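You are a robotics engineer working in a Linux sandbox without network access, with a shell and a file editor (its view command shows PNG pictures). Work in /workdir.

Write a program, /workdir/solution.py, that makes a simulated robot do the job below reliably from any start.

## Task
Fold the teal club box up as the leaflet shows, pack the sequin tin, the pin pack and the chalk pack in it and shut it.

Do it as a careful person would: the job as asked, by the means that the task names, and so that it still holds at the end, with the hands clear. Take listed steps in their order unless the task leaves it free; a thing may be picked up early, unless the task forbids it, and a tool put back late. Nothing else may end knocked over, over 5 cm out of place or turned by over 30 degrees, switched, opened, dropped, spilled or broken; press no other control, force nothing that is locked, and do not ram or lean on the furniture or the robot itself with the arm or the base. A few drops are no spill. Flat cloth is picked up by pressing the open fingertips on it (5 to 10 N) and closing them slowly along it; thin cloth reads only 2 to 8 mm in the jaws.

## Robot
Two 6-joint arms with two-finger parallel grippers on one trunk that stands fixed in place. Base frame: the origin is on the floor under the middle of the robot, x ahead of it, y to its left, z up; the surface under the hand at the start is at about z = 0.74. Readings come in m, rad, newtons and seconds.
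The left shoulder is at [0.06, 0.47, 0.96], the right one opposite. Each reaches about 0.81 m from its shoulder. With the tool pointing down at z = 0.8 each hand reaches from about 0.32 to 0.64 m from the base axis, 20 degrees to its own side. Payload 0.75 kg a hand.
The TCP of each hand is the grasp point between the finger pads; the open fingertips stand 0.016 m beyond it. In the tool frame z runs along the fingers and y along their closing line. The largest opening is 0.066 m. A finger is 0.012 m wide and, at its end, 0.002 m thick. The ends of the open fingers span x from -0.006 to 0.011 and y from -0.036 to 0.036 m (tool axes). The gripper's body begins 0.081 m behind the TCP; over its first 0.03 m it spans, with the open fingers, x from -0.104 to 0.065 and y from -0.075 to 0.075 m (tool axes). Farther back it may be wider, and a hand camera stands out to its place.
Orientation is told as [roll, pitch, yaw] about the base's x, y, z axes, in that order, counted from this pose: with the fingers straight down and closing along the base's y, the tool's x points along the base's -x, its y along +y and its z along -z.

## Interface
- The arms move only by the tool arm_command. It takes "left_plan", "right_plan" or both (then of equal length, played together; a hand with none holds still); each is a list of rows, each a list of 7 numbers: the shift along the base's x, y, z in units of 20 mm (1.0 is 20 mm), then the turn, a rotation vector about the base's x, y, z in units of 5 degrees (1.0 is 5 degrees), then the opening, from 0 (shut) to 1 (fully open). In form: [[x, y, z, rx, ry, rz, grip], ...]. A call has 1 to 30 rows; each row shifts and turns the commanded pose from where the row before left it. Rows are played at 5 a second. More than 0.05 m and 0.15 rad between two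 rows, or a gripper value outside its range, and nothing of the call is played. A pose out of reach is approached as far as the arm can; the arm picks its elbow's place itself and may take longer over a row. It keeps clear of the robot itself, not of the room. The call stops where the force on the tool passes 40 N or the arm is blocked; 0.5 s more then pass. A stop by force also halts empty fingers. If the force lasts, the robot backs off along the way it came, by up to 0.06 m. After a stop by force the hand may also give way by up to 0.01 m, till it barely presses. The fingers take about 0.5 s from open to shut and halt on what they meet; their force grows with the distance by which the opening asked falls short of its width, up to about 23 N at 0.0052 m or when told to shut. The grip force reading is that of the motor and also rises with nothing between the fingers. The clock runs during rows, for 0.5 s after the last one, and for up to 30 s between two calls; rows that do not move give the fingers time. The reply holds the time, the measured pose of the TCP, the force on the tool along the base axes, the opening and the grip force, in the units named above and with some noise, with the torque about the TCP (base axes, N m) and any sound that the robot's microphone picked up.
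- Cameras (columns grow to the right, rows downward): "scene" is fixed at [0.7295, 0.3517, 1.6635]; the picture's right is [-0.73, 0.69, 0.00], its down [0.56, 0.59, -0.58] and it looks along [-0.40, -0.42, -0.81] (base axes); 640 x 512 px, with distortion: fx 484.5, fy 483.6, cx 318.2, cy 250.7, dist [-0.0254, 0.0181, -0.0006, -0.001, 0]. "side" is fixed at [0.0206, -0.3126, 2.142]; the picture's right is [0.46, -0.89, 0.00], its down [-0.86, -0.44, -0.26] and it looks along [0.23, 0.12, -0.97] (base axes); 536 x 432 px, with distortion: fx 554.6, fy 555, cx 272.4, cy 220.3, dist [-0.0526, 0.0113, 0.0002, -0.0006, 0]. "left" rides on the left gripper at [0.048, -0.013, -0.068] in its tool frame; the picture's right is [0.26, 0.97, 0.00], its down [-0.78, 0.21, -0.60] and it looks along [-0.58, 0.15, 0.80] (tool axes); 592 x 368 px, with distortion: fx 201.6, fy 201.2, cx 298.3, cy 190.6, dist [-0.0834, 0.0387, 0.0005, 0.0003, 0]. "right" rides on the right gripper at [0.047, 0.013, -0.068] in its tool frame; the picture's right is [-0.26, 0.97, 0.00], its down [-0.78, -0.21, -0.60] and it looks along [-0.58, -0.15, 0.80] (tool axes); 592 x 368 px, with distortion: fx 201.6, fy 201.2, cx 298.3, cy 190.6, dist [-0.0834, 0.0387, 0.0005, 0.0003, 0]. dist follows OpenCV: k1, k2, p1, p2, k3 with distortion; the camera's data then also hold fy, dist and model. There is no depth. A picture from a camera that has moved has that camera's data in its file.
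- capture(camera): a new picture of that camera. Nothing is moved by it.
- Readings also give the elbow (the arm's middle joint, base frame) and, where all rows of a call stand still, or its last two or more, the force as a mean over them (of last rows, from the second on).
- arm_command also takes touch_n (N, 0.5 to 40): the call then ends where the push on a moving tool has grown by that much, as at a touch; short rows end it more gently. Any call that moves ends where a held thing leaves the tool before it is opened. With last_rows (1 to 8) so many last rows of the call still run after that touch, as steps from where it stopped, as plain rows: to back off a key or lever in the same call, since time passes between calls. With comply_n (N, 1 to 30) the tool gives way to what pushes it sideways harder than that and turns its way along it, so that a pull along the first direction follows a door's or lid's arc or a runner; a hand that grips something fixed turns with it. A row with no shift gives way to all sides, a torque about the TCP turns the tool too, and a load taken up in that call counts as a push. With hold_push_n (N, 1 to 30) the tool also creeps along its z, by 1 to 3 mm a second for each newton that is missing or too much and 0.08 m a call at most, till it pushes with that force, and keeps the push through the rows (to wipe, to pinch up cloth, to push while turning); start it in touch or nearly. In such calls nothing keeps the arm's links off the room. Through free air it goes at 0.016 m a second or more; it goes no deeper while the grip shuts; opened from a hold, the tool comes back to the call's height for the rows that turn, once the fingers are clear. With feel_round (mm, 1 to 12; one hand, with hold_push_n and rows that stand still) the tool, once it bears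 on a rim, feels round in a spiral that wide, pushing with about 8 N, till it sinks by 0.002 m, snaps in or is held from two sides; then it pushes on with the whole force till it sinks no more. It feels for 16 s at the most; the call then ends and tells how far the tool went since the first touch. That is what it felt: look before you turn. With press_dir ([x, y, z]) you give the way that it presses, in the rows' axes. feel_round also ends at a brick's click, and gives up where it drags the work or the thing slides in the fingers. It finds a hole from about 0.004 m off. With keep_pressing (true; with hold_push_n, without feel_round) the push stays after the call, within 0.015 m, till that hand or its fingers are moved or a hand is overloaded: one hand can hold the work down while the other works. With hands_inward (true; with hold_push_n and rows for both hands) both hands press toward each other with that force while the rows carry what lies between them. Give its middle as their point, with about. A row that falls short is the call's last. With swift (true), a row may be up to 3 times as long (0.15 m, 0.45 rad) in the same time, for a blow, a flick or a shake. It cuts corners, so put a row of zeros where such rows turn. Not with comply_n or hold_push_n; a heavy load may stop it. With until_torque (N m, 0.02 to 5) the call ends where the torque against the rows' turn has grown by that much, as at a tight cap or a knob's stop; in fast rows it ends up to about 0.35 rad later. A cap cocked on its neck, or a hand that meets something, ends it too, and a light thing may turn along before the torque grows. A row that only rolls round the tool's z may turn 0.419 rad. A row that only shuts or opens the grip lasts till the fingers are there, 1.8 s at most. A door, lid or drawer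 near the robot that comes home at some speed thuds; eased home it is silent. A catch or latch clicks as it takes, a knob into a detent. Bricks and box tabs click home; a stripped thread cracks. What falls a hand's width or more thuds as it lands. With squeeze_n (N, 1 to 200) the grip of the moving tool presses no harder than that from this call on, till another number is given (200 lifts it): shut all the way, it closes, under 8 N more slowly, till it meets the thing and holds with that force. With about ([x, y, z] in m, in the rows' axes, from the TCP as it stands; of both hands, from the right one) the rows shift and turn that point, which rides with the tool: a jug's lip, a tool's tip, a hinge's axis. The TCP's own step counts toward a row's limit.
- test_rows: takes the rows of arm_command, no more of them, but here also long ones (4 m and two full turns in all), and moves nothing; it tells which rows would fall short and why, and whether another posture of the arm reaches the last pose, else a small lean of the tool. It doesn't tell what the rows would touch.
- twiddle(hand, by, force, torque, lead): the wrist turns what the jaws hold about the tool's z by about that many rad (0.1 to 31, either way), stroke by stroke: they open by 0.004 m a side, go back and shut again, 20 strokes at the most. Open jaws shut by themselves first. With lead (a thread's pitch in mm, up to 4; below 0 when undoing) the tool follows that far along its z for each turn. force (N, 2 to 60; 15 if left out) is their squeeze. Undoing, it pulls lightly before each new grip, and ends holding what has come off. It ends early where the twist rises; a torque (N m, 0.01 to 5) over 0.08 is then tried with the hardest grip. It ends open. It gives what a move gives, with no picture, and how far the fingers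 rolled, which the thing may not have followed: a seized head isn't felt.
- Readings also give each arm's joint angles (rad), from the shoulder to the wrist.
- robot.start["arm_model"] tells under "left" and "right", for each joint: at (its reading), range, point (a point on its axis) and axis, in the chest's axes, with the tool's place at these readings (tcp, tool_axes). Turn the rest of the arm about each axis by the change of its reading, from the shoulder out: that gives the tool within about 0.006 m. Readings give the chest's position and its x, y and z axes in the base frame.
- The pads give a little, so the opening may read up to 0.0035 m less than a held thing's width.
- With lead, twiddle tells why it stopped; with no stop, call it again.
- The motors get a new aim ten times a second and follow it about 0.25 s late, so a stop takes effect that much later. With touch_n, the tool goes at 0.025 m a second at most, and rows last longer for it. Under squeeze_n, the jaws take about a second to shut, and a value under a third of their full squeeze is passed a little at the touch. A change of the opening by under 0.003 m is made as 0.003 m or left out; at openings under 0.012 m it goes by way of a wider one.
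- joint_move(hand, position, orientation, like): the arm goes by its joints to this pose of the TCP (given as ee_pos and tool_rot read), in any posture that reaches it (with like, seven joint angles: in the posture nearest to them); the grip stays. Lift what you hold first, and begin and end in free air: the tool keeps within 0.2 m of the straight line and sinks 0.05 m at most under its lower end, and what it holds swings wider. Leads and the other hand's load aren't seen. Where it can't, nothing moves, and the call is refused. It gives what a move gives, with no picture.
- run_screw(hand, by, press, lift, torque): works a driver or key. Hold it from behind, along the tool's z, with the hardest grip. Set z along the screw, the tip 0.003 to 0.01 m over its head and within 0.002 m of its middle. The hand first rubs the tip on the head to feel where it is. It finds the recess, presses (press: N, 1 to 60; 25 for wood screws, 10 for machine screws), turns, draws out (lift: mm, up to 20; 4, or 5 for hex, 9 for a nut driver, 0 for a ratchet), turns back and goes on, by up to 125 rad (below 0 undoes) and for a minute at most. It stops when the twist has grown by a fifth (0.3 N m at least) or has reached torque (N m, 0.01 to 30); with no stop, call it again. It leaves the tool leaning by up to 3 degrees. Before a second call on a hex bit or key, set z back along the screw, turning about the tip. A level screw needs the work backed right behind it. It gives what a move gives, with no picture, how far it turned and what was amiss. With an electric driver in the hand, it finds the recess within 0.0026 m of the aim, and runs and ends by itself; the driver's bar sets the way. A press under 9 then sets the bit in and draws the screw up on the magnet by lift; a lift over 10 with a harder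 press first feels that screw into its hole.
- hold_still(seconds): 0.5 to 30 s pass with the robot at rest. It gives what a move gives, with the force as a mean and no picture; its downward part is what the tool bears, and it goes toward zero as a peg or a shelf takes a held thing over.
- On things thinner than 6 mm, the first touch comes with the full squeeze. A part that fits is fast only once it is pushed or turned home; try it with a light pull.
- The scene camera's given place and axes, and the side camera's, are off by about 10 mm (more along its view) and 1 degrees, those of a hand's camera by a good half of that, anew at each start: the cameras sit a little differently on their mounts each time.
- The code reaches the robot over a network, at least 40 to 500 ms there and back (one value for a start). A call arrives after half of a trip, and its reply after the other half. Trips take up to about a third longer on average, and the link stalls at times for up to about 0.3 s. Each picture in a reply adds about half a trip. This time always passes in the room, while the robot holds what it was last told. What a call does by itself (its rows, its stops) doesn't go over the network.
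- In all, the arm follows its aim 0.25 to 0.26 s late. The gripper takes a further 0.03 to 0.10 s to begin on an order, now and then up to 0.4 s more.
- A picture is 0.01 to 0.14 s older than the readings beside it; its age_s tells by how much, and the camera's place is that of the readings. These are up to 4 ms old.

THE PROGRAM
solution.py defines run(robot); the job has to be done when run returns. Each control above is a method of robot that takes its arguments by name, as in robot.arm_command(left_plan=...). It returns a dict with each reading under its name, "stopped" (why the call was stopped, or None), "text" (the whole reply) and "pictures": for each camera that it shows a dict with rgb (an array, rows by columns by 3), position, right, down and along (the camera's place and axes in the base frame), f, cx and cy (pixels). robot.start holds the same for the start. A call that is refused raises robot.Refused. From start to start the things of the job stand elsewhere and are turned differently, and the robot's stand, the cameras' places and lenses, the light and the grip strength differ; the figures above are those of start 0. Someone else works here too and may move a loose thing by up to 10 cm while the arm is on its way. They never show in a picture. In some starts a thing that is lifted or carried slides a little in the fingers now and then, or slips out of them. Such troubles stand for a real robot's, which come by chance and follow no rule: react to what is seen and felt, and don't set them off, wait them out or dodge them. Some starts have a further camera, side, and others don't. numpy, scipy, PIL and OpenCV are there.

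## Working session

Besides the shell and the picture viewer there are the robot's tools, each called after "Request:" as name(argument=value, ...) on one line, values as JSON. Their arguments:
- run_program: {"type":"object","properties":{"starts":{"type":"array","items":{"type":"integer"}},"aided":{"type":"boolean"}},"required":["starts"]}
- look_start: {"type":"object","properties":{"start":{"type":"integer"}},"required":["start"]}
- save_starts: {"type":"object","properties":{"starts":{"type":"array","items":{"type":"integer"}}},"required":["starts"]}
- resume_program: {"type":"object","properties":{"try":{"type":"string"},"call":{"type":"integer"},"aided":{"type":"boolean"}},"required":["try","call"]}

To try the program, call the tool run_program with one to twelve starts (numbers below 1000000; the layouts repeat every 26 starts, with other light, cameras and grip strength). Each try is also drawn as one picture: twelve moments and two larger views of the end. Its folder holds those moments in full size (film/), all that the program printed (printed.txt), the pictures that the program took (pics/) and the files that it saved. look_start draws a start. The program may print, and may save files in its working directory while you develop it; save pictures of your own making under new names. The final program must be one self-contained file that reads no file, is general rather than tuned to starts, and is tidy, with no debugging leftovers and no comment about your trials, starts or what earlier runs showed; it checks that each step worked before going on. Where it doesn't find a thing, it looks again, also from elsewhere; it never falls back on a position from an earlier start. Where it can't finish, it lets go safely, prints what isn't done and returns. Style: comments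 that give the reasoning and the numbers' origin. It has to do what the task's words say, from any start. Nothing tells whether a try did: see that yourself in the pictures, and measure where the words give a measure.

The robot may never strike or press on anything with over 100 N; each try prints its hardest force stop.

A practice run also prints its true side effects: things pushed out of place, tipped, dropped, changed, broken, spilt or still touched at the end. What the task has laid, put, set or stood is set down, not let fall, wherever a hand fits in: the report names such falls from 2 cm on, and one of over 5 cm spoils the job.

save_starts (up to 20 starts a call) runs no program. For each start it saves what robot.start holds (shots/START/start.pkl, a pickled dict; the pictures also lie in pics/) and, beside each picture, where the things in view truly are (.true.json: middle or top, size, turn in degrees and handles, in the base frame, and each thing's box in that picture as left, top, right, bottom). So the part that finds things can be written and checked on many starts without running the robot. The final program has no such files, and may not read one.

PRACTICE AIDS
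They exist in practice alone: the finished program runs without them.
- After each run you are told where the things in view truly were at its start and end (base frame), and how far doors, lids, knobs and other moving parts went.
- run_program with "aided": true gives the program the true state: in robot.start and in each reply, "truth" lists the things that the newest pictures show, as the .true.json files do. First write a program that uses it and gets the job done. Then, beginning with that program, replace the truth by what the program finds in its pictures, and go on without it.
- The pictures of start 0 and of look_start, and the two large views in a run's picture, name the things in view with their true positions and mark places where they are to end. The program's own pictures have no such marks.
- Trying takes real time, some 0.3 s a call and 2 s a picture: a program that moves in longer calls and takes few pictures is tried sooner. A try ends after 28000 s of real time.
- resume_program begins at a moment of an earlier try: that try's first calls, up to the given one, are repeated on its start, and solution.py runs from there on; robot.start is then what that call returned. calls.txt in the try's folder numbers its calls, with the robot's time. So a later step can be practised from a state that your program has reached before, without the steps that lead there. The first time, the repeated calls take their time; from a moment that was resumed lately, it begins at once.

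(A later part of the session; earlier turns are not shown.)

```bash
cd /workdir/dev; cat e_plan.py f_hands.py f_watch.py
```

```text
# ---------------------------------------------------------------- planning the moves

PLATE_FRONT, PLATE_TOP = .185, .835
UPPER_ARM_BALLS = np.arange(len(BALL_RADII)) >= len(BALL_RADII) - len(LINK_SHARES)


def plate_gap(balls):
    x, _, z = np.moveaxis(balls, -1, 0)
    return np.where(UPPER_ARM_BALLS, 1, np.hypot(np.maximum(x - PLATE_FRONT, 0), np.maximum(z - PLATE_TOP, 0))) - BALL_RADII


def bench_gap(balls):
    """Each ball's distance from the table, which the fingers may touch, and from the robot's plate."""
    return np.minimum(np.where(FINGERS, 1, balls[..., 2] - TABLE - BALL_RADII), plate_gap(balls))


class Room:
    """The bounds of the work place: the leaflet's leaning stand ahead, a wall to the right, and other people's things to
    the far left. They are drawn tight, so they are waived over any spot where an item has been seen lying free."""

    def __init__(self):
        self.free_spots = []

    def distance(self, points):
        x, y, z = np.moveaxis(points, -1, 0)
        leaflet = np.maximum((.60 - x) * .87 + (z - TABLE) * .5, np.abs(y + .12) - .30)
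        least = np.min([leaflet, y + .62, np.max([.54 - x, .41 - y, z - .95], axis=0)], axis=0)
        for spot in self.free_spots:
            least = np.maximum(least, .095 - norm(points[..., :2] - spot, axis=-1))
        return least


def box_gap(balls, box):
    """Each ball's distance from the box; for those well above it, their height over it will do."""
    gap = balls[..., 2] - box.top
    near = gap - BALL_RADII < .06
    gap[near] = box.distance(balls[near])
    return gap - BALL_RADII


def thing_gap(balls, things):
    return np.min([np.ones(balls.shape[:-1])] + [thing.distance(balls) - BALL_RADII for thing in things], axis=0)


def arm_gap(postures, swept):
    """For each of an arm's postures, given as balls, the least distance from all that the other arm sweeps."""
    radii = np.resize(BALL_RADII, swept.size // 3)
    gaps = (cdist(postures.reshape(-1, 3), swept.reshape(-1, 3)) - radii).min(1)
    return (gaps.reshape(postures.shape[:-1]) - BALL_RADII).min(-1)


class Way:
    """Row by row: where a fingertip is, its push, the jaws' opening, how far the hand has turned (a rotation vector),
    and the box as it should then stand."""

    def __init__(self, box, point, opening=0., force=ZERO, turn=ZERO):
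        self.columns = [box], [point], [opening], [force], [turn]
        self.boxes, self.points, self.openings, self.forces, self.turns = self.columns

    def to(self, point=None, force=None, opening=None, box=None, turn=None, step=.012, rows=1):
        """Goes on evenly to these values, in so many rows at least; what isn't given stays."""
        if point is not None:
            rows = max(rows, int(np.ceil(norm(point - self.points[-1]) / step)))
        for values, last in zip(self.columns[1:], (point, opening, force, turn)):
            values.extend(np.linspace(values[-1], values[-1] if last is None else last, rows + 1)[1:])
        self.boxes.extend([box or self.boxes[-1]] * rows)
        return self

    def by(self, shift, **others):
        return self.to(self.points[-1] + shift, **others)

    def onward(self):
        """A new way that begins where this one ends."""
        return Way(*(values[-1] for values in self.columns))

    def piece(self, first, rows):
        piece = self.onward()
        for part, values in zip(piece.columns, self.columns):
            part[:] = values[first:first + rows + 1]
        return piece

    def pieces(self, rows):
        return [self.piece(first, rows) for first in range(0, len(self.points) - 1, rows)]

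    def samples(self):
        """The ends and a row for about every 25 mm or 15 degrees."""
        moves = norm(np.diff(self.points, axis=0), axis=1) / .025 + norm(np.diff(self.turns, axis=0), axis=1) / rad(15)
        rows = {*np.unique(np.r_[0, np.cumsum(moves)] // 1, return_index=True)[1], len(moves)}
        return [tuple(values[row] for values in self.columns) for row in sorted(rows)]


class Grip:
    """How a hand follows its ways: the tool's axes and which finger leads (see pad). The merit ranks the choices."""

    def __init__(self, arm, axes, finger=0, bias=0.):
        self.arm, self.axes, self.finger, self.bias = arm, axes, finger, bias
        self.ways, self.swept, self.merit = [], None, bias

    def path(self, way, shift=ZERO):
        return self.arm.trace(np.array(way.points) + shift, spin(np.array(way.turns)) @ self.axes, np.array(way.openings),
                              np.array(way.forces), self.finger)

    def tip(self):
        return self.arm.tip(self.finger)


def pad_grips(arm, outward, tilt, leans=(0,)):
    """Grips whose outer finger has its pad toward -outward and is tilted to reach under; they may lean sideways."""
    upright = tool_axes(leaning(-outward, tilt), outward)
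    return [Grip(arm, upright @ about(1, rad(lean)) * vec(finger, finger, 1), finger, -abs(lean) * .008)
            for lean in leans for finger in (1, -1)]


def wall_grips(arm, across, leans):
    """Grips that take an upright wall between the jaws, leaning along it."""
    return [Grip(arm, tool_axes(leaning(np.cross(across, UP), lean), across * way), 0, -abs(lean) * .008)
            for lean in leans for way in (1, -1)]


def tip_grips(arm, point, tilts):
    """Grips for the shut fingers' tip at any roll, leaning more or less away from the shoulder."""
    away = deg(np.arctan2(*(point - arm.shoulder)[1::-1]))
    return [Grip(arm, tool_axes(leaning(level(away + turn), tilt), level(away + turn + 90)) @ about(2, rad(roll)), 0,
                 (tilts[0] - tilt) * .008)
            for tilt in tilts for turn in (range(-75, 76, 25) if tilt else [0]) for roll in range(0, 360, 45)]


def rated(grips, ways, things, bare=FINGERS, meanwhile=()):
    """Those grips of one arm that can follow the ways. Ample room adds 1 to the merit, the least allowed adds 0.
    The balls marked as bare may touch the box. At the ways' end the hand also keeps clear of the boxes in meanwhile."""
    arm, samples = grips[0].arm, [sample for way in ways for sample in way.samples()]
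    axes, fingers = np.array([grip.axes for grip in grips]), np.array([grip.finger for grip in grips])
    postures = np.array([arm.postures(point, spin(turn) @ axes, opening, fingers) for _, point, opening, _, turn in samples])
    ease = np.minimum(joint_room(postures).min(0) / .25, 1)
    able, swept = np.flatnonzero(ease > 0), []
    if not able.size:
        return []
    ease, fingers = ease[able], fingers[able]
    for (box, _, opening, force, _), q in zip(samples, postures[:, able]):
        balls = arm.balls(q, opening)
        gap = np.minimum(bench_gap(balls) - .004, np.where(bare, 1, box_gap(balls, box) - .002))
        ease = np.min([ease, gap.min(-1) / .02, thing_gap(balls, things).min(-1) / .01], axis=0)
        if norm(force) > 5:
            # The robot refuses an aim that meets its own body, even where the hand never gets that far.
            aim = q + arm.torques(q, force, pad(fingers, opening)) / STIFFNESS
            swept.append(arm.balls(aim, opening))
            ease = np.min([ease, joint_room(aim) / .2, plate_gap(swept[-1]).min(-1) / .012], axis=0)
        swept.append(balls)
    for box in meanwhile:
        ease = np.minimum(ease, np.where(bare, 1, box_gap(balls, box) - .002).min(-1) / .02)
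    for index, room, balls in zip(able, ease, np.swapaxes(swept, 0, 1)):
        grips[index].ways, grips[index].swept, grips[index].merit = ways, balls, grips[index].bias + room
    return [grips[index] for index in able[ease > 0]]


def best(grips, what):
    if not grips:
        raise Trouble(f'no hand reaches {what}')
    return max(grips, key=lambda grip: grip.merit)


def crowding(gap):
    """The merit that two hands lose by coming closer to each other than 40 mm."""
    return min(0, (gap - .04) / .02) if gap > .012 else -np.inf


def best_pair(workers, holders, fit=lambda worker, holder: 0):
    """The working and the holding grip that have most merit together and keep clear of each other."""
    most, found = -np.inf, None
    for worker in sorted(workers, key=lambda grip: -grip.merit):
        merits = [(worker.merit + holder.merit + fit(worker, holder), holder) for holder in holders
                  if holder.arm is not worker.arm]
        merits.sort(key=lambda entry: -entry[0])
        for first in range(0, len(merits), 50):
            batch = [(merit, holder) for merit, holder in merits[first:first + 50] if merit > most]
            if not batch:
                break
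            gaps = arm_gap(np.array([holder.swept[-2:] for _, holder in batch]), worker.swept).min(-1)
            for (merit, holder), gap in zip(batch, gaps):
                if merit + crowding(gap) > most:
                    most, found = merit + crowding(gap), (worker, holder)
    log('pair', len(workers), len(holders), round(most, 2), *([found[0].arm.name, round(found[0].merit, 2), round(found[1].merit, 2), arm_gap(found[1].swept[-1], found[0].swept) * 1000] if found else []))
    if not found:
        raise Trouble('the hands cannot both reach the box')
    return found


# ---------------------------------------------------------------- the hands at work

HOLD = 22           # N on the card: the table's friction then takes most of the other hand's push
SLIDE = 14          # N on the card for sliding it
ANY_SQUEEZE = 200   # lifts the limit on the grip
TABLE_FRICTION = .44
TILTS = 15, 28, 40  # degrees; a fingertip that leans further skids when it presses


class Hands(Rig):
    """Both arms with what is known of the things on the table."""

    def __init__(self, robot):
        super().__init__(robot)
        self.box = None
        self.room, self.items = Room(), {}
        self.holds = {}     # for a hand that presses on the box: its grip

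    def obstacles(self, but=None):
        return [self.room] + [item for name, item in self.items.items() if name != but and item.floor == TABLE]

    def clearance(self, arm, path):
        """Row by row, how far a path keeps from everything else."""
        balls, other = arm.balls(path.q, path.opening), self.other(arm)
        gaps = [bench_gap(balls), thing_gap(balls, self.obstacles()), balls[..., 2] - TABLE - BALL_RADII]
        if self.box:
            gaps.append(box_gap(balls, self.box))
        gap = np.minimum(np.min(gaps, axis=(0, 2)), arm_gap(balls, other.balls(other.q, other.opening)) - .01)
        if arm.load is not None:
            points = arm.point(path.q[:, None], arm.load)
            for distance in [thing.distance(points) for thing in [self.box, *self.obstacles()]] + [points[..., 2] - TABLE]:
                gap = np.minimum(gap, distance.min(1))
        return gap

    def home(self, arm):
        """High and to the hand's own side, out of the other hand's and the cameras' way."""
        return arm.postures(vec(.33, -.40, .93) * arm.mirror, DOWN, 0)

    def route(self, arm, goal, opening):
        """The shortest of some ways round that keeps 25 mm from everything, or else as far as its two ends do."""
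        def raised(q, rise, back):
            place, axes = arm.pose(q)
            return arm.solve(place + UP * rise + unit((arm.shoulder - place) * vec(1, 1, 0)) * back, axes)

        start, home = arm.goal.q[-1], self.home(arm)
        detours = [[[]] + [[via] for via in (raised(q, rise, back) for rise in (.04, .09, .15, .21) for back in (0, .06))
                           if joint_room(via) > -.1] for q in (start, goal)]
        routes = [[start, *out, *middle, *back, goal] for out in detours[0] for back in detours[1] for middle in ([], [home])]
        paths = sorted((sum((swing(a, b, opening) for a, b in zip(r[1:], r[2:])), swing(r[0], r[1], opening))
                        for r in routes), key=len)
        wanted = min(.025, self.clearance(arm, Path([start, goal], opening)).min() - .002)
        gaps = []
        for path in paths:
            gaps.append(self.clearance(arm, path).min())
            if gaps[-1] >= wanted:
                return path
        log('tight route', arm.name, max(gaps) * 1e3, wanted * 1e3)
        if max(gaps) < min(.004, wanted - .01):
            raise Trouble(f'the {arm.name} arm has no free way')
        return paths[np.argmax(gaps)]

    def go(self, arm, goal, opening):
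        """Takes an arm through free air to a posture."""
        arm.trim = np.zeros(6)
        for _ in range(3):
            if self.play({arm: self.route(arm, goal, opening)}):
                return arm.learn_aim()
        raise Trouble(f'the {arm.name} arm was stopped on its way')

    def park(self, *arms):
        for arm in arms or self.arms.values():
            self.let_go(arm)
            if np.abs(arm.goal.q[-1] - self.home(arm)).max() > .01:
                self.go(arm, self.home(arm), arm.goal.opening[-1])

    def approach(self, grip):
        """Brings the hand to the start of its first way; the other hand makes room if it has to."""
        first, other = grip.path(grip.ways[0])[:1], self.other(grip.arm)
        if other not in self.holds and arm_gap(other.balls(other.q, other.opening), grip.swept) < .05:
            self.park(other)
        self.go(grip.arm, first.q[0], first.opening[0])

    def follow(self, grip, way, shift=ZERO):
        """Follows a way and returns how far from its end the fingertip is left. A hand that presses down pushes back."""
        paths = {grip.arm: grip.path(way, shift)[1:]}
        for arm, hold in self.holds.items():
            if hold and arm is not grip.arm:
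                forces = -UP * HOLD - np.array(way.forces[1:]) * vec(.5, .5, 0)
                paths[arm] = Path(np.repeat(arm.goal.q, len(forces), 0), 0., arm.torques(arm.goal.q, forces))
        if not self.play(paths):
            if grip.arm.load is not None or 'left the tool' not in str(self.reply['stopped']):
                raise Trouble(f'the {grip.arm.name} hand was stopped')
            # Card that has brushed both fingers counts as a held thing, and its leaving stops the call; nothing is amiss.
            row = max(norm(np.array(way.points) + shift - grip.tip(), axis=1).argmin(), 1)
            if row < len(way.points) - 1:
                return self.follow(grip, way.piece(row, len(way.points)), shift)
        return grip.tip() - way.points[-1] - shift

    def holding_grips(self, spots, arms, meanwhile):
        """All grips with which a hand can press on one of the spots (panel, x, y) of the box that lie flat."""
        found = []
        for arm, spot in product(arms, spots):
            point = self.box.at(*spot) + UP * CARD / 2
            if point[2] < TABLE + .008:
                point[2] = TABLE + CARD
                way = Way(self.box, point + UP * .07).to(point + UP * .004, step=.015).to(point).to(force=-UP * HOLD, rows=3)
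                found += rated(tip_grips(arm, point, TILTS), [way], self.obstacles(), TIPS, meanwhile)
        return found

    def let_go(self, *arms):
        for arm in arms or self.arms.values():
            grip = self.holds.pop(arm, None)
            if grip:
                self.play({arm: grip.path(Way(self.box, arm.tip()).by(UP * .002).by(UP * .066, step=.02))})

    def withdraw(self):
        """After a step has broken off, each hand that is near something opens a little and backs out along its fingers."""
        self.holds.clear()
        for arm in self.arms.values():
            arm.load, opening = None, min(arm.opening + .012 * (arm.opening > .002), FULL_OPENING)
            self.jaws(arm, opening, squeeze_n=ANY_SQUEEZE)
            if self.clearance(arm, Path(arm.q, opening))[0] < .02:
                place, axes = arm.pose(arm.q)
                out = place + steps(0, .07, .01)[:, None] * unit(UP * .5 - axes[:, 2])
                self.play({arm: Path(arm.solve(out, np.broadcast_to(axes, (len(out), 3, 3))), opening)})


# ---------------------------------------------------------------- looking

SIGHT = unit(vec(-.22, 0, 1))       # in tool axes, the middle of what a hand's camera sees beyond the fingertips


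class Watcher(Hands):

    def __init__(self, robot):
        super().__init__(robot)
        self.wood, self.sought_from = np.zeros(MAP_SHAPE, bool), []
        self.seen = None        # the box as it was last seen
        self.doubted = None     # the box as it was believed to be when a picture last seemed to contradict that

    def view(self, camera):
        reply = self.robot.capture(camera=camera)
        keep(self, reply, camera)
        return View(reply['pictures'][camera], self.arms.values(), self.arms.get(camera))

    def fixed_views(self):
        return [self.view(camera) for camera in ('scene', 'side') if camera in self.robot.start['pictures']]

    def view_from(self, arm, posture):
        self.go(arm, posture, FULL_OPENING)
        return self.view(arm.name)

    def outlooks(self, arm, targets, distances, tilts):
        """Easy postures in free air from which the hand's camera looks at one of the targets."""
        lines = [-UP] + [leaning(level(heading), tilt) for tilt in tilts for heading in range(0, 360, 30)]
        turns = np.array([tool_axes(line, level(roll)) for line in lines for roll in range(0, 360, 30)])
        axes = turns @ tool_axes(SIGHT, vec(0, 1, 0)).T
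        q = np.concatenate([arm.solve(target - turns[..., 2] * distance - axes @ arm.camera[0], axes)
                            for target in targets for distance in distances])
        q = q[(joint_room(q) > .25) & (np.abs(q[:, 3]) < 1.2) & (np.abs(q[:, 5]) < 2.2)]
        return q[self.clearance(arm, Path(q, FULL_OPENING)) > .05]

    def varied_views(self, arm, targets, count):
        """Pictures of the targets from postures that are as unlike each other as can be."""
        q, chosen, weights = self.outlooks(arm, targets, [.29], [28]), [self.home(arm)], vec(2, 2, 2, 1, 1.5, .6)
        for _ in range(min(count, len(q))):
            chosen.append(q[cdist(q * weights, chosen * weights).min(1).argmax()])
        return [self.view_from(arm, posture) for posture in sorted(chosen[1:], key=lambda posture: posture[5])]

    def face(self, arm, points, unlike=(), distances=(.24, .30, .36)):
        """Takes a hand to where its camera shows the most of the points, and large, and returns the camera's place.
        It keeps to its own side, and away from the places in unlike."""
        middle = (points.min(0) + points.max(0)) / 2
        q = np.r_[self.outlooks(arm, [middle], distances, (20, 35, 50)), [self.home(arm)]]
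        place, axes = arm.pose(q)
        place = place + axes @ arm.camera[0]
        rays = unit(points - place[:, None]) @ axes
        x, y, z = np.moveaxis(rays @ arm.camera[1], -1, 0)
        fingers = (arm.balls(q[0], FULL_OPENING)[FINGERS] - place[0]) @ axes[0]
        hidden = (rays @ fingers.T > np.sqrt(np.sum(fingers ** 2, 1) - (BALL_RADII[FINGERS] + .004) ** 2)).any(-1)
        # The picture reaches 1.45 to the sides and 0.9 up and down (tangents).
        shown = (np.abs(x) < 1.35 * z) & (np.abs(y) < .83 * z) & ~hidden
        merit = shown.mean(1) ** 2 * np.sqrt(np.abs(place - middle)[:, 2]) / norm(place - middle, axis=1)
        merit -= .03 * norm(q - arm.q, axis=1) + 8 * np.maximum(.09 - place[:, 1] * -arm.mirror[1] - middle[1] * arm.mirror[1], 0)
        for other in unlike:
            merit -= 8 * np.maximum(.16 - norm(place - other, axis=1), 0)
        self.go(arm, q[merit.argmax()], FULL_OPENING)
        return place[merit.argmax()]

    def look(self, expected={}, arms=None):
        """Finds the box and its creases anew from two pictures, or from more if they don't agree with one another."""
        arms = arms or sorted(self.arms.values(), key=lambda arm: norm(arm.tip() - self.box.middle))
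        self.let_go(*arms)
        places, box = [], self.box
        for turn in 12, 45, 180:
            # The base and the panels that were worked on count most.
            points, views = np.concatenate([box.changed(expected).corners(name) for name in [*PANELS, *['base', *expected] * 3]]), []
            for arm in arms:
                places.append(self.face(arm, points, places[-2:]))
                views += [self.view(arm.name)] * (arms[0] is arms[1])
            views = views or [self.view(arm.name) for arm in arms]
            box, share = recognise(self.past_items(views), box, possible_outcomes(expected, self.seen), turn)
            looked(self, box, share, expected)
            if share > .62:
                self.box = self.seen = box
                return self.notice(views)
        raise Trouble('the box is not to be recognised')

    def past_items(self, views):
        for view, item in product(views, self.items.values()):
            view.ignore(item.corners())
        return views

    def confirm(self, arm):
        """Makes sure, just before a hand touches the box, that it is still where it was seen. If a good look has found it
        unmoved since the last alarm, then the next one is false as well: some panel's angle is a little off."""
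        view = self.view(arm.name)
        if arm.load is not None:
            view.ignore(arm.point(arm.q, arm.load))
        wrong = Edges(*self.past_items([view]), self.box).contradicted()
        log('confirm', wrong.sum(), len(wrong))
        if wrong.sum() > len(wrong) * .3 + 4:
            if self.doubted and norm(self.doubted.middle - self.box.middle) < .008:
                self.doubted = None
            else:
                self.doubted = self.box
                raise Trouble('the box has been moved')

    def notice(self, views):
        """Takes note of the items and the bare wood in the pictures. An item that is missing at its place is forgotten."""
        for name in SIZES:
            fit, item = max((spot(view, name, self.box) for view in views), key=lambda match: match[0])
            known = self.items.get(name)
            if fit > (.3 if known and item and known.offset(item) < .015 else .38):
                self.items[name] = item
                noticed(self, item, fit)
            elif known and any(view.shows(known.middle + UP * .01 + (known.corners() - known.middle) * vec(1, 1, 0), self.box) for view in views):
                log('lost', name, fit)
                del self.items[name]
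        self.note_wood(views)

    def note_wood(self, views):
        for view in views:
            self.wood |= (view.laid_flat(view.wooden) > .5) & view.resolves(MAP_POINTS)

    def search(self, name):
        """The item as last seen. If it isn't known, each hand looks over its half of the table, then at whatever looks
        like it to the fixed cameras, and then patch by patch at what it has not yet had in view."""
        half = np.array(list(product(steps(.22, .62, .08), steps(-.64, 0, .08), [TABLE + .02])))
        unseen = {arm: (half * arm.mirror)[half[:, 1] * arm.mirror[1] < .5] for arm in self.arms.values()}
        for attempt, arm in product(range(7), self.arms.values()):
            if name in self.items:
                break
            self.let_go()
            area = unseen[arm]
            if attempt in (1, 6):
                self.park()
                fit, guess = max((spot(view, name, self.box) for view in self.fixed_views()), key=lambda match: match[0])
                area = guess.corners() if fit > .15 and guess.pose[1] * arm.mirror[1] < .05 else []
            elif attempt and len(area):
                near = cdist(area, area) < .17
                patch = near[near.sum(1).argmax()]
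                area, unseen[arm] = area[patch], area[~patch]
            if len(area):
                self.sought_from.append(self.face(arm, area, self.sought_from[-4:], (.24, .30, .36, .42)))
                view = self.view(arm.name)
                self.notice([view])
                self.park(arm)
                unseen[arm] = unseen[arm][[not view.shows(point + square(1, .03).reshape(-1, 2) @ np.eye(2, 3), self.box)
                                           for point in unseen[arm]]]
        if name not in self.items:
            raise Trouble(f'the {name} was not found')
        return self.items[name]

    def bare(self, spots, item):
        """Which spots have nothing but wood, or this item, within 45 mm. Specks of up to 6 mm are the pictures' grain."""
        wood = cv2.medianBlur(np.uint8(self.wood | (item.distance(MAP_POINTS) < .015)), 3)
        room = cv2.distanceTransform(wood, cv2.DIST_L2, 5) * CELL
        return map_coordinates(room, ((spots[:, :2] - MAP_CORNER) / CELL).T, order=0) > .045

    def survey(self):
        """Finds the flat blank, roughly with the fixed cameras, and then calibrates both arms on it. If it has been moved
        meanwhile, the pictures don't belong together."""
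        def roughly():
            self.park()
            return locate(self.fixed_views(), Box({'x': .42, 'y': -.05, 'yaw': 0}), range(-180, 180, 5))

        for _ in range(3):
            blank, views = roughly(), []
            log('rough', blank.pose * [1e3, 1e3, 1])
            for arm in self.arms.values():
                views += self.varied_views(arm, [blank.at('base', 0, y) for y in (-70, 60, 190)], 8)
                self.park(arm)
            if norm(roughly().at('lid', 0, 130) - blank.at('lid', 0, 130)) < .018:
                self.box = calibrate(views, blank)
            if self.box:
                self.note_wood(views)
                return self.look()
        raise Trouble('the flat box was not found')
```

```bash
cd /workdir/dev; cat g_move.py g_fold.py
```

```text
# ---------------------------------------------------------------- moving the box

# Both hands reach well only into a small patch between them, so the box is moved for each stage of the work. These are
# its poses (x, y, yaw) with the lid to the robot's left; with the lid to its right they are mirrored.
STAGES = {'sides': (.408, -.06, -12), 'front': (.40, -.065, 1), 'lid': (.418, -.135, 6), 'shut': (.40, -.005, 3)}


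class Mover(Watcher):
    stage, setbacks = None, 0

    @property
    def lid_left(self):
        return self.box.axes[1, 1] > 0

    @property
    def lid_hand(self):
        return self.arms['left' if self.lid_left else 'right']

    @property
    def front_hand(self):
        return self.other(self.lid_hand)

    def stage_pose(self, stage):
        x, y, yaw = STAGES[stage]
        return vec(x, y, yaw) if self.lid_left else vec(x, -y, 180 - yaw)

    def until(self, done, step, expected, failure, tries=4):
        """Does a step and looks, again if need be, till it is done. The step should leave the expected crease angles."""
        self.setbacks = 0
        for _ in range(tries):
            if done():
                return
            try:
                step()
            except Trouble as trouble:
                log('SETBACK', trouble)
                self.setbacks += 1
                self.withdraw()
            self.look(expected)
        if not done():
            raise Trouble(failure)

    def bring(self, pose, slack=1):
        """Moves the box to within 10 mm and 3.5 degrees of a pose, or so many times that."""
        for _ in range(7):
            change = self.box.change_to(pose)
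            if norm(change[:2]) < .01 * slack and abs(change[2]) < 3.5 * slack:
                return
            walls = [wall for wall in ('right side', 'left side') if self.box.state[wall] > 60]
            for share in 1, .5, .25:
                boxes = self.underway(self.box.pose + change * share)
                grips = self.wall_pinch(boxes, walls) if walls else self.pressing_pair(boxes)
                if grips:
                    break
            else:
                raise Trouble('the hands cannot reach the box to move it')
            self.move_box(grips)
            self.box, slack = boxes[-1], slack * 1.15
            self.look()

    def underway(self, pose):
        """The box at every 8 mm or 2.5 degrees of its way to a pose."""
        change = self.box.change_to(pose)
        return [self.box.changed(dict(zip(POSE, self.box.pose + change * share)))
                for share in steps(0, 1, 1 / max(norm(change[:2]) / .008, abs(change[2]) / 2.5, 4))]

    def wall_pinch(self, boxes, walls):
        """The best grip with which one hand takes a side wall between its jaws and moves the box by it."""
        grips = []
        for wall, y in product(walls, (-35, 0, 35)):
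            points = [box.at(wall, PANELS[wall][2][0] * 110, y) for box in boxes]
            down = Way(self.box, points[0] + UP * .07, .03).to(points[0])
            along = down.onward().to(opening=0., rows=4)
            for box, point in zip(boxes[1:], points[1:]):
                along.to(point, box=box, turn=turn_between(self.box.axes, box.axes))
            up = along.onward().to(rows=2).to(opening=.03, rows=3).by(UP * .07, step=.02)
            for arm in self.arms.values():
                grips += rated(wall_grips(arm, self.box.axes[:, 0], range(-40, 41, 10)), [down, along, up], self.obstacles())
        return sorted(grips, key=lambda grip: grip.merit)[-1:]

    def pressing_pair(self, boxes):
        """The best grips with which both hands press on the flat blank and slide it: a fingertip grips the card better
        than the table does. Spots nearer than 0.34 m are shunned, where the blank may stick out over the table's edge."""
        choices = []
        for arm, rows in (self.front_hand, (-110, -50, 10)), (self.lid_hand, (160, 210, 260)):
            choices.append([])
            for x, y in product((-55, 0, 55), rows):
                points = [box.at('base', x, y, 1.5) for box in boxes]
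                down = Way(self.box, points[0] + UP * .07).to(points[0] + UP * .004, step=.015)
                along = down.onward().by(-UP * .004).to(force=-UP * SLIDE, rows=3)
                for box, point, last in zip(boxes[1:], points[1:], points):
                    along.to(point, (unit(point - last) * TABLE_FRICTION - UP) * SLIDE, box=box)
                up = along.to(rows=2).onward().by(UP * .002, force=ZERO).by(UP * .06, step=.02)
                grips = tip_grips(arm, points[len(points) // 2], TILTS)
                grips = rated(grips, [down, along, up], self.obstacles(), TIPS)
                for grip in sorted(grips, key=lambda grip: grip.merit)[-3:]:
                    grip.merit -= 20 * max(.34 - np.min(points, 0)[0], 0) + abs(x) * .002
                    choices[-1].append(grip)
        most, found = -np.inf, None
        for pair in sorted(product(*choices), key=lambda pair: -pair[0].merit - pair[1].merit):
            merit = pair[0].merit + pair[1].merit
            if merit > most and (merit := merit + crowding(arm_gap(pair[0].swept, pair[1].swept).min())) > most:
                most, found = merit, pair
        log('slide', *map(len, choices), most)
        return found

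    def move_box(self, grips):
        self.let_go()
        if len(grips) == 1:
            self.park(self.other(grips[0].arm))
        for grip in grips:
            self.approach(grip)
        self.confirm(grips[-1].arm)
        for part in range(3):
            if not self.play({grip.arm: grip.path(grip.ways[part])[1:] for grip in grips}):
                raise Trouble('a hand was stopped while it moved the box')
            [say(self, 'move', grip) for grip in grips if part == 1]

    def hold(self, grip):
        if self.holds.get(grip.arm) is not grip:
            self.let_go(grip.arm)
            self.approach(grip)
            self.confirm(grip.arm)
            self.follow(grip, grip.ways[0])
            self.holds[grip.arm] = grip
            say(self, 'hold', grip.arm)

    def pair_up(self, workers, spots, fit=lambda worker, holder: 0):
        """Picks one of the working grips, sets the other hand on one of the spots to hold the box, brings the working
        hand to its start, and returns the two grips."""
        meanwhile = workers and [box for way in workers[0].ways for box, *_ in way.samples()]
        worker, holder = best_pair(workers, self.holding_grips(spots, {self.other(grip.arm) for grip in workers}, meanwhile[::2]), fit)
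        self.let_go(worker.arm)
        self.hold(holder)
        return worker, holder


# ---------------------------------------------------------------- folding

CREASE_TORQUE = 1.3     # N m that it takes to turn a crease, for each metre of its length
PRY = 16                # N against a cut edge: a lift by friction needs thrice the crease's 4 N, and the joints take up some
BEHIND_FRONT = [('base', x, y) for x in (-25, 0, 25) for y in (30, 55)]     # where a hand holds the box for work on that wall
LOCKED = {'front': 90, 'top': 82, 'inner': 98, 'right side': 89, 'left side': 89, 'right front ear': 90, 'left front ear': 90}


def crease_force(box, crease, point):
    """The push square to the card with which a fingertip at that point keeps a crease turning."""
    parent, spot, away, _ = PANELS[crease]
    length = np.ptp(OUTLINES[crease] @ away[::-1])
    lever = np.cross(np.cross(box.away(crease), box.inward(crease)), point - box.at(parent, *spot))
    return lever * CREASE_TORQUE * length / (lever @ lever)


def prying_ways(box, crease, edge, top, push, held=None):
    """A flat panel leaves no gap for a finger. So the fingertip pushes against its cut edge and lifts it by friction.
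    The push goes toward the place where the blank is held, or the blank would turn about that."""
    foot, out = box.at(*edge, -1.5), box.away(crease)
    aside = ZERO if held is None else ((held - foot) / ((foot - held) @ out) + out) * vec(1, 1, 0)
    down = Way(box, foot + out * .008 + UP * .06, FULL_OPENING).by(-UP * .055)
    touch = down.onward().by(-UP * .005, force=-UP * 4, rows=2).to(foot, -out * 4 - UP * 4, step=.003)
    for forward, downward, rows in (7, 4, 2), (7, 11, 3), (push, 11, 2), (push, 4, 3):
        touch.to(force=(aside - out) * forward - UP * downward, rows=rows)
    lift = touch.onward()
    for angle in steps(0, top, top / 14):
        bent = box.changed({crease: angle})
        point = bent.at(*edge, -1.5)
        lift.to(point, crease_force(bent, crease, point) * min(1, .6 + angle / 10) + (aside - bent.away(crease)) * push, box=bent)
    lift.to(rows=3)
    off = lift.onward().by(bent.away(crease) * .008, force=ZERO, rows=3)
    return [down, touch, lift, off.to(foot + out * .008 + UP * (point - foot)[2])]


def sweeping_way(box, crease, edge, top, tilt):
    """The pad goes under a raised edge and carries it round; past upright the fingertip presses on the card's face."""
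    rest, out = box.state[crease], box.changed({crease: 0}).away(crease)
    rim, down = box.at(*edge, -1.5), leaning(-out, tilt)
    under = min(rim[2] - TABLE - MM, .014)
    way = Way(box, rim + out * .01 + UP * .015, FULL_OPENING).to(rim + out * .008 + down * under, step=.008)
    way.to(rim + down * under, step=.003)
    for angle in steps(rest, top, 4.5):
        bent = box.changed({crease: angle})
        rim = bent.at(*edge, -1.5)
        point = rim + (down if angle < 90 - tilt else -bent.away(crease)) * np.interp(angle, [50, 80], [under, .014])
        turning = crease_force(bent, crease, rim if angle < 90 - tilt else point)
        way.to(point, turning - bent.away(crease) * norm(turning) * np.interp(angle, [20, 60], [1.5, 0]), box=bent)
    return way


def easing_way(way, rest, crease, away=UP * .04):
    """Back along a sweep till the crease is at rest, so that the panel doesn't snap back, and then up."""
    back = way.onward()
    for box, point in list(zip(way.boxes, way.points))[::-3]:
        if box.state[crease] > rest - 25:
            back.to(point, ZERO, box=box, step=.02)
    return back.by(away, step=.02)


def ear_ways(box, ear, top, grip=None):
    """A fingertip goes round an ear's upright crease and back. It pushes low down and far out, and sinks all the while:
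    higher up, or rising, it would turn the side wall instead. The way stands back by as much as the grip's finger
    sticks out toward the ear."""
    _, (x, y), _, _ = PANELS[ear]
    rest = box.state[ear]

    def tip(angle, height):
        bent = box.changed({ear: angle})
        point = bent.at(ear, np.sign(x) * 95, y + np.sign(y) * np.interp(angle, [30, 90], [42, 37]), -1.5)
        if grip:
            point = point - bent.inward(ear) * (FINGER_CORNERS * vec(1, grip.finger, 1) @ grip.axes.T @ bent.inward(ear)).max()
        return vec(*point[:2], TABLE + height)

    def opening(angle):
        # The other finger has to come down inside the ear, however far out that stands.
        return np.interp(angle, [-20, 30], [FULL_OPENING, .04])

    way = Way(box, tip(rest - 30, .09), opening(rest - 15)).by(-UP * .04, step=.015).to(tip(rest - 15, .016))
    for angle in steps(rest - 8, top, 8):
        point, bent = tip(angle, np.interp(angle, [70, top], [.016, .012])), box.changed({ear: angle})
        way.to(point, crease_force(bent, ear, point) * (angle > rest), opening(angle), box.changed({ear: max(angle, rest)}))
    back = way.onward()
    for angle in steps(top, 50, 20)[1:]:
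        back.to(tip(angle, np.interp(angle, [80, top], [.007, .012])), ZERO, box=box.changed({ear: max(angle, 80)}), step=.02)
    return [way, back.by(UP * .08, step=.02)]


def rolled(box, angle):
    """The box with its front wall upright and the inner wall turned over it by that angle, on its two creases."""
    top = min(angle * .6, 90)
    return box.changed({'front': 89, 'top': top, 'inner': angle - top})


def rolling_way(box):
    """The leading fingertip pushes the front wall upright and turns the inner wall over and down, while the other one
    comes down outside the front wall. It begins close to the two creases, where its lever on the lower one is a third
    longer than on the upper one: if the upper one took all the turn, the tabs would stay too high for their slots."""
    def tip(bent):
        return bent.at('inner', 0, np.interp(bent.state['top'] + bent.state['inner'], [75, 115], [-153, -165]), -1.5)

    along, forward, _ = box.axes.T
    rest, uprights = box.state['top'] + box.state['inner'], [box.changed({'front': a}) for a in steps(box.state['front'] - 8, 88, 5)]
    if rest < 45:
        way = Way(box, tip(box) - forward * .035 + UP * .05, .05).by(-UP * .05)
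        for bent in uprights:
            way.to(tip(bent), crease_force(bent, 'front', tip(bent)) * (bent.state['front'] > box.state['front']), box=bent)
    else:
        # An inner wall that has been rolled before would curl up under that push. So the hand tilts, and the outer
        # fingertip pushes on the front wall itself.
        def leading(bent, tilt):
            return bent.at('front', 0, -119, -1.5) + spin(along * rad(tilt)) @ forward * np.interp(tilt, [0, 42], [.036, .064])

        way, rest = Way(box, leading(box, 42) - forward * .022 + UP * .06, .064, turn=along * rad(42)).by(-UP * .06), 125
        for bent in uprights:
            way.to(leading(bent, 42), forward * 5 * (bent.state['front'] > box.state['front']), box=bent)
        for tilt in steps(42, 0, 6):
            way.to(leading(bent, tilt), forward * 3, np.interp(tilt, [0, 42], [.036, .064]), turn=along * rad(tilt))
    outside = rolled(box, 0).at('front', 0, -110, -1.5)
    for angle in steps(rest, 148, 7):
        bent = rolled(box, angle)
        force = crease_force(bent, 'inner', tip(bent)) * (UP if angle > 90 else .75)
        way.to(tip(bent), force, np.interp(angle, [105, 125], [.05, (tip(bent) - outside) @ forward + .004]), bent)
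    return way.to(vec(*way.points[-1][:2], TABLE + .012), ZERO, step=.004)


def straddling_way(box):
    """The open jaws come down round the double wall where that already stands."""
    return Way(box, box.at('base', 0, -51, 80), .044).by(-UP * .0695)


def raising_way(box, x):
    """The pad wedges under the lid's far end, where the flap leans out, and carries it up; the hand tilts over with it.
    The two creases share the turn, but the back wall's has the longer lever and takes most of it."""
    out, way = box.axes[:, 1], None
    for angle in steps(box.state['back'], 92, 3):
        bent = box.changed({'back': angle, 'lid': max(box.state['lid'], min(angle * .6, 8 + angle * .1))})
        tilt, rim = np.interp(angle, [10, 80], [35, 50]), bent.at('lid', x, 284, -1.5)
        steep = angle + bent.state['lid'] > 90 - tilt
        point = rim + (-bent.away('lid') if steep else leaning(-out, tilt)) * np.clip((rim[2] - TABLE - .01) * .6, 0, .026)
        force = crease_force(bent, 'back', point if steep else rim) - bent.away('lid') * np.interp(angle, [8, 24], [6, 0])
        if not way:
            way = Way(box, point + out * .05 + UP * .05, FULL_OPENING).to(point + out * (.012 + .5 * (rim - point)[2]) + UP * .003)
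            way.to(point, -out * 6 * (angle < 8), step=.004).to(rows=3)
        way.to(point, force, box=bent, turn=-box.axes[:, 0] * rad(tilt - 35))
    return way


class Folder(Mover):

    def fold(self, stage, least, step, expected, failure, also=lambda: True):
        """Repeats a step, with the box at that stage's pose, till the creases stay at their least angles."""
        def brought_step():
            self.bring(self.stage_pose(stage) + self.nudge, 1 if self.setbacks or stage != self.stage else 2.5)
            self.stage = stage
            step()
        self.nudge = vec(0, 0, 0)
        self.until(lambda: also() and all(self.box.state[crease] >= angle for crease, angle in least.items()),
                   brought_step, expected, failure, 7)

    def stroke(self, crease, edges, spots, top, pried=None, push=PRY, press=0, dwell=4):
        """Strokes a panel up to the top angle by one of the edges, with the other hand on one of the spots. There the
        fingertip presses on by so many newtons and dwells for so many seconds: a crease sets better for being held."""
        box, tilt, pried, push = self.box, 8, pried or crease, push + 2 * min(self.setbacks, 2)
        out, workers, edge_of = box.changed({crease: 0}).away(crease), [], {}
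        flat = box.at(*edges[0], -1.5)[2] < box.changed({pried: 0, crease: 0}).at(*edges[0], -1.5)[2] + .005
        for edge in edges:
            sweep = sweeping_way(box.changed({pried: 14}) if flat else box, crease, edge, top, tilt)
            ways = prying_ways(box, pried, edge, 40, push) * int(flat) + [sweep, easing_way(sweep, top * .6, crease)]
            for arm in self.arms.values():
                workers += rated(pad_grips(arm, out, tilt), ways, self.obstacles())
            edge_of |= {grip: edge for grip in workers if grip.ways is ways}

        def fit(worker, holder):
            # A push that is out of line with the hold needs friction that is then missing for the lift.
            line = worker.ways[0].points[0] - holder.ways[0].points[-1]
            return -(np.cross(line, out)[2] / (line @ out) / .22) ** 2
        worker, holder = self.pair_up(workers, spots, fit)
        sweep, ease = worker.ways[-2:]
        self.approach(worker)
        shift = self.pry(worker, prying_ways(box, pried, edge_of[worker], 40, push, holder.ways[0].points[-1]), out) if flat else ZERO
        self.follow(worker, sweep.to(force=sweep.forces[-1] + unit(sweep.forces[-1]) * press, rows=3), shift)
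        self.take(self.robot.hold_still(seconds=dwell))
        say(self, 'dwell', worker, [crease])
        self.follow(worker, ease, shift)
        self.box = box.changed({crease: .62 * (top - 10)})

    def pry(self, grip, ways, out):
        """Pries an edge up and returns how far from its expected place the fingertip found it."""
        down, touch, lift, off = ways
        self.follow(grip, down)
        miss = self.follow(grip, touch)
        say(self, 'touch', grip)
        if miss[2] < -.003:
            # No table here, so its edge may be what the fingertip met. For another try the card shall stick out over it.
            miss[2], self.nudge, self.stage = 0, self.nudge * .5 - vec(.016, 0, 0), None
        shift = out * (miss @ out) + UP * miss[2]
        if norm(shift) > .015 or self.follow(grip, lift, shift) @ out < -.012:
            raise Trouble('the fingertip slipped over the edge')
        say(self, 'lift', grip)
        self.follow(grip, off, shift)
        return shift

    def fold_side(self, side):
        """Near 148 degrees the ears bear on the blank. A harder press would bend them back, so a long dwell does the rest."""
        wall, sign = side + ' side', 1 if side == 'right' else -1
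        edges = [(wall, 134.5 * sign, y) for y in (-55, -28, 0, 28, 55)]
        spots = [('base', x * sign, y) for x in (-45, -10) for y in (-50, -25, 0, 25, 50)]
        self.fold('sides', {wall: 81}, lambda: self.stroke(wall, edges, spots, 154, press=6, dwell=16),
                  {wall: 88, side + ' front ear': -15, side + ' back ear': -15}, f'the {wall} does not stay up')

    def square_side(self, side):
        """Pushes a side wall in till its ears stop it. Friction in the crease leaves it wherever other work has pushed
        it out to, up to some 15 degrees."""
        wall, sign, workers = side + ' side', 1 if side == 'right' else -1, []
        out = self.box.axes[:, 0] * sign
        for y in (-45, 0, 45):
            first, last = (self.box.changed({wall: angle}).at(wall, sign * 124, y, -1.5) for angle in (self.box.state[wall] - 15, 93))
            push = Way(self.box, first + UP * .05, .03).by(-UP * .05).to(last, -out * 4, step=.004).to(rows=2)
            back = push.onward().to(first, ZERO, step=.004).by(UP * .05, step=.02)
            for arm in self.arms.values():
                workers += rated(pad_grips(arm, out, 8, range(-40, 41, 10)), [push, back], self.obstacles())
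        worker, _ = self.pair_up(workers, [('base', x, y) for x in (-35, 0, 35) for y in (-30, 10, 50)])
        self.approach(worker)
        for way in worker.ways:
            self.follow(worker, way)
            say(self, 'square', worker, [wall])

    def push_ear(self, ear, top):
        box, workers = self.box, []
        ways = ear_ways(box, ear, top)
        across, along = (unit(box.changed({ear: angle}).inward(ear) * vec(1, 1, 0)) for angle in (0, 90))
        for arm in self.arms.values():
            grips = [Grip(arm, tool_axes(leaning(across, 13) + along * np.tan(rad(lean)), -(across + along * .4) * finger),
                          finger, -abs(lean - 32) * .012) for lean in (0, 10, 20, 32, 40, 46) for finger in (1, -1)]
            workers += rated(grips, ways, self.obstacles())
        spots = [('base', x, y) for x in (-35, 0, 35) for y in (-45, 0, 45)] + [('back', 0, 105), ('front', 0, -105)]
        worker, _ = self.pair_up(workers, spots, lambda _, grip: -(norm(grip.ways[0].points[-1] - ways[0].points[-1]) / .25) ** 2)
        worker.ways = ear_ways(box, ear, top, worker)
        self.approach(worker)
        self.follow(worker, worker.ways[0])
        self.take(self.robot.hold_still(seconds=2))
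        say(self, 'ear', worker, [ear, PANELS[ear][0]])
        self.follow(worker, worker.ways[1])
        self.box = box.changed({ear: .62 * (top - 10)})

    def fold_ear(self, ear):
        """A back ear that sprang outward would push the back wall open. A front ear is better left a little outward: the
        front wall will carry it in, and the inner wall has to come down inside it."""
        top, rest, least = (160, 93, 86) if 'back' in ear else (144, 80, 68)
        self.fold('front', {ear: least}, lambda: self.push_ear(ear, top), {ear: rest, PANELS[ear][0]: 75}, f'the {ear} does not stay in')

    def pinch_front(self, ways):
        """Gets the jaws round the front wall and the inner wall, shuts them, and returns where it felt the two to be."""
        box, forward = self.box, self.box.axes[:, 1]
        worker, _ = self.pair_up(rated(pad_grips(self.front_hand, forward, 0), ways, self.obstacles()), BEHIND_FRONT)
        arm, middle = worker.arm, Grip(worker.arm, worker.axes)
        self.approach(worker)
        for way in ways:
            self.follow(worker, way)
            say(self, 'roll', worker, ['front', 'top', 'inner'])
        self.jaws(arm, 0)
        # The tabs meet the floor 20 degrees short of their slots, and wedge there unless the hand lifts a little.
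        for lift, pull in (3, 0), (6, 0), (8, 10), (8, 20):
            self.follow(middle, Way(box, middle.tip()).to(force=UP * lift - forward * pull, rows=3).to(rows=4))
            say(self, 'pinched %.1f' % (arm.opening * 1e3), middle, ['front', 'top', 'inner'])
            if arm.opening < 3 * CARD + .002:
                break
        if abs(arm.opening - 3 * CARD) > .003:
            raise Trouble('the inner wall does not close on the front wall')
        # Let go now, the inner wall would spring off the slots. So the inner finger alone holds it to the ears and drags
        # it down, till the tabs are in the slots or at least caught in their mouths.
        drag = Way(box, worker.tip()).to(force=-forward * 17, rows=3).to(opening=.02, rows=3)
        self.follow(worker, drag.to(force=-forward * 17 - UP * 20, rows=6).to(rows=3))
        say(self, 'dragged', worker, ['front', 'top', 'inner'])
        wall = worker.tip() - forward * 1.5 * CARD
        off = Way(box, middle.tip(), .02, drag.forces[-1]).to(force=ZERO, rows=3)
        self.follow(middle, off.to(wall + UP * .003, opening=.024, rows=2).by(UP * .07, step=.02))
        say(self, 'left', middle, ['front', 'top', 'inner'])
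        self.box = rolled(box, 180)
        return vec(*wall[:2], TABLE + .052)

    def press_front(self, top, clicks):
        """Presses on the double wall's top till the microphone has heard that many clicks. The fingertips lie across it if
        they can, so as to bear on its highest part, over the inner wall. The other hand stays where it is: till the tabs
        are in their slots, a jolt would make the wall spring open."""
        (along, forward, _), arm, holder = self.box.axes.T, self.front_hand, self.lid_hand
        spot = top + forward * .0025
        down = Way(self.box, spot + UP * .04).to(spot + UP * .006).to(spot, rows=2)
        grips = [Grip(arm, tool_axes(leaning(along, lean), along * way), 0, -abs(lean) * .02)
                 for lean in (-20, -10, 0, 10, 20) for way in (1, -1)] + [Grip(arm, arm.pose(arm.q)[1], 0, -2)]
        grips = rated(grips, [down, down.onward().to(force=-UP * 27)], self.obstacles())
        for grip in grips:
            grip.merit += crowding(arm_gap(holder.balls(holder.q, 0), grip.swept)) - .2 * norm(grip.path(down).q[0] - arm.q)
        presser = best(grips, 'the top of the front wall')
        log('presser', len(grips), presser.merit, presser.bias)
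        self.approach(presser)
        self.settle(arm, 1.5 * MM)
        self.follow(presser, down)
        for force in 16, 22, 27:
            if self.clicks < clicks:
                down = down.onward().to(force=-UP * force, rows=3).to(rows=3)
                self.follow(presser, down)
                say(self, 'pressed %d' % force, presser, ['front', 'top', 'inner'])
        self.follow(presser, down.onward().by(UP * .002, force=ZERO, rows=2).by(UP * .04))

    def fold_front(self):
        def stands():
            return self.box.state['front'] > 80

        def lock():
            if stands():
                top = self.pinch_front([straddling_way(self.box)])
            else:
                # With the sides leaning out, the ears slip inside the inner wall and jam it.
                low = [side for side in ('right', 'left') if self.box.state[side + ' side'] < 87]
                for side in low:
                    self.square_side(side)
                if low:
                    self.look({side + ' side': 87 for side in low})
                top = self.pinch_front([rolling_way(self.box)])
            if self.clicks < both_tabs:
                self.press_front(top, both_tabs)
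        both_tabs = self.clicks + 2
        # A harder push than 12 N on its edge would buckle the inner wall at its own crease.
        self.fold('front', {'front': 30}, lambda: self.stroke('front', [('inner', 0, -182.5)], BEHIND_FRONT, 100, 'top', 12),
                  {'front': 51, 'top': 9, 'inner': 0}, 'the front wall does not stay up')
        self.fold('front', {}, lock, LOCKED, 'the front wall is not locked', lambda: stands() and self.clicks >= both_tabs)
        self.box = self.box.changed(LOCKED)

    def fold_wing(self, side):
        """A wing has to come to rest a little past upright, or it will land on the side wall when the lid is shut."""
        wing, sign = side + ' wing', 1 if side == 'right' else -1
        edges = [(wing, 121 * sign, y) for y in (190, 210, 230, 250)]
        spots = [('lid', x * sign, y) for x in (-45, -10, 15) for y in (165, 190, 215, 240)]
        self.fold('lid', {wing: 84}, lambda: self.stroke(wing, edges, spots, 152), {wing: 92}, f'the {wing} does not stay up')

    def fold_flap(self):
        """The lid has no catch. The flap is creased only so far that it will press on the front wall from inside and
        hold the lid shut by friction."""
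        edges = [('flap', x, 322) for x in (-40, -20, 0, 20, 40)]
        spots = [('lid', x, y) for x in (-60, -40, -20, 0, 20, 40, 60) for y in (165, 185)]
        self.fold('lid', {'flap': 48}, lambda: self.stroke('flap', edges, spots, 112), {'flap': 64}, 'the flap does not stay up')

    def lift_lid(self):
        out, workers = self.box.axes[:, 1], []
        for x in (-12, 0, 12):
            sweep = raising_way(self.box, x)
            workers += rated(pad_grips(self.lid_hand, out, 35), [sweep, easing_way(sweep, 50, 'back', out * .06)], self.obstacles())
        worker, _ = self.pair_up(workers, [('base', x, y) for x in (-45, -25, 0, 25, 45) for y in (-40, -20, 0)])
        sweep, ease = worker.ways
        self.approach(worker)
        self.follow(worker, sweep)
        self.take(self.robot.hold_still(seconds=4))
        say(self, 'back', worker, ['back', 'lid'])
        self.follow(worker, ease)
        self.box = self.box.changed({'back': 34, 'lid': 5, 'flap': 56})

    def fold_back(self):
        self.fold('lid', {'back': 24}, self.lift_lid, {'back': 34, 'lid': 5, 'flap': 56}, 'the back wall does not stay up')
```

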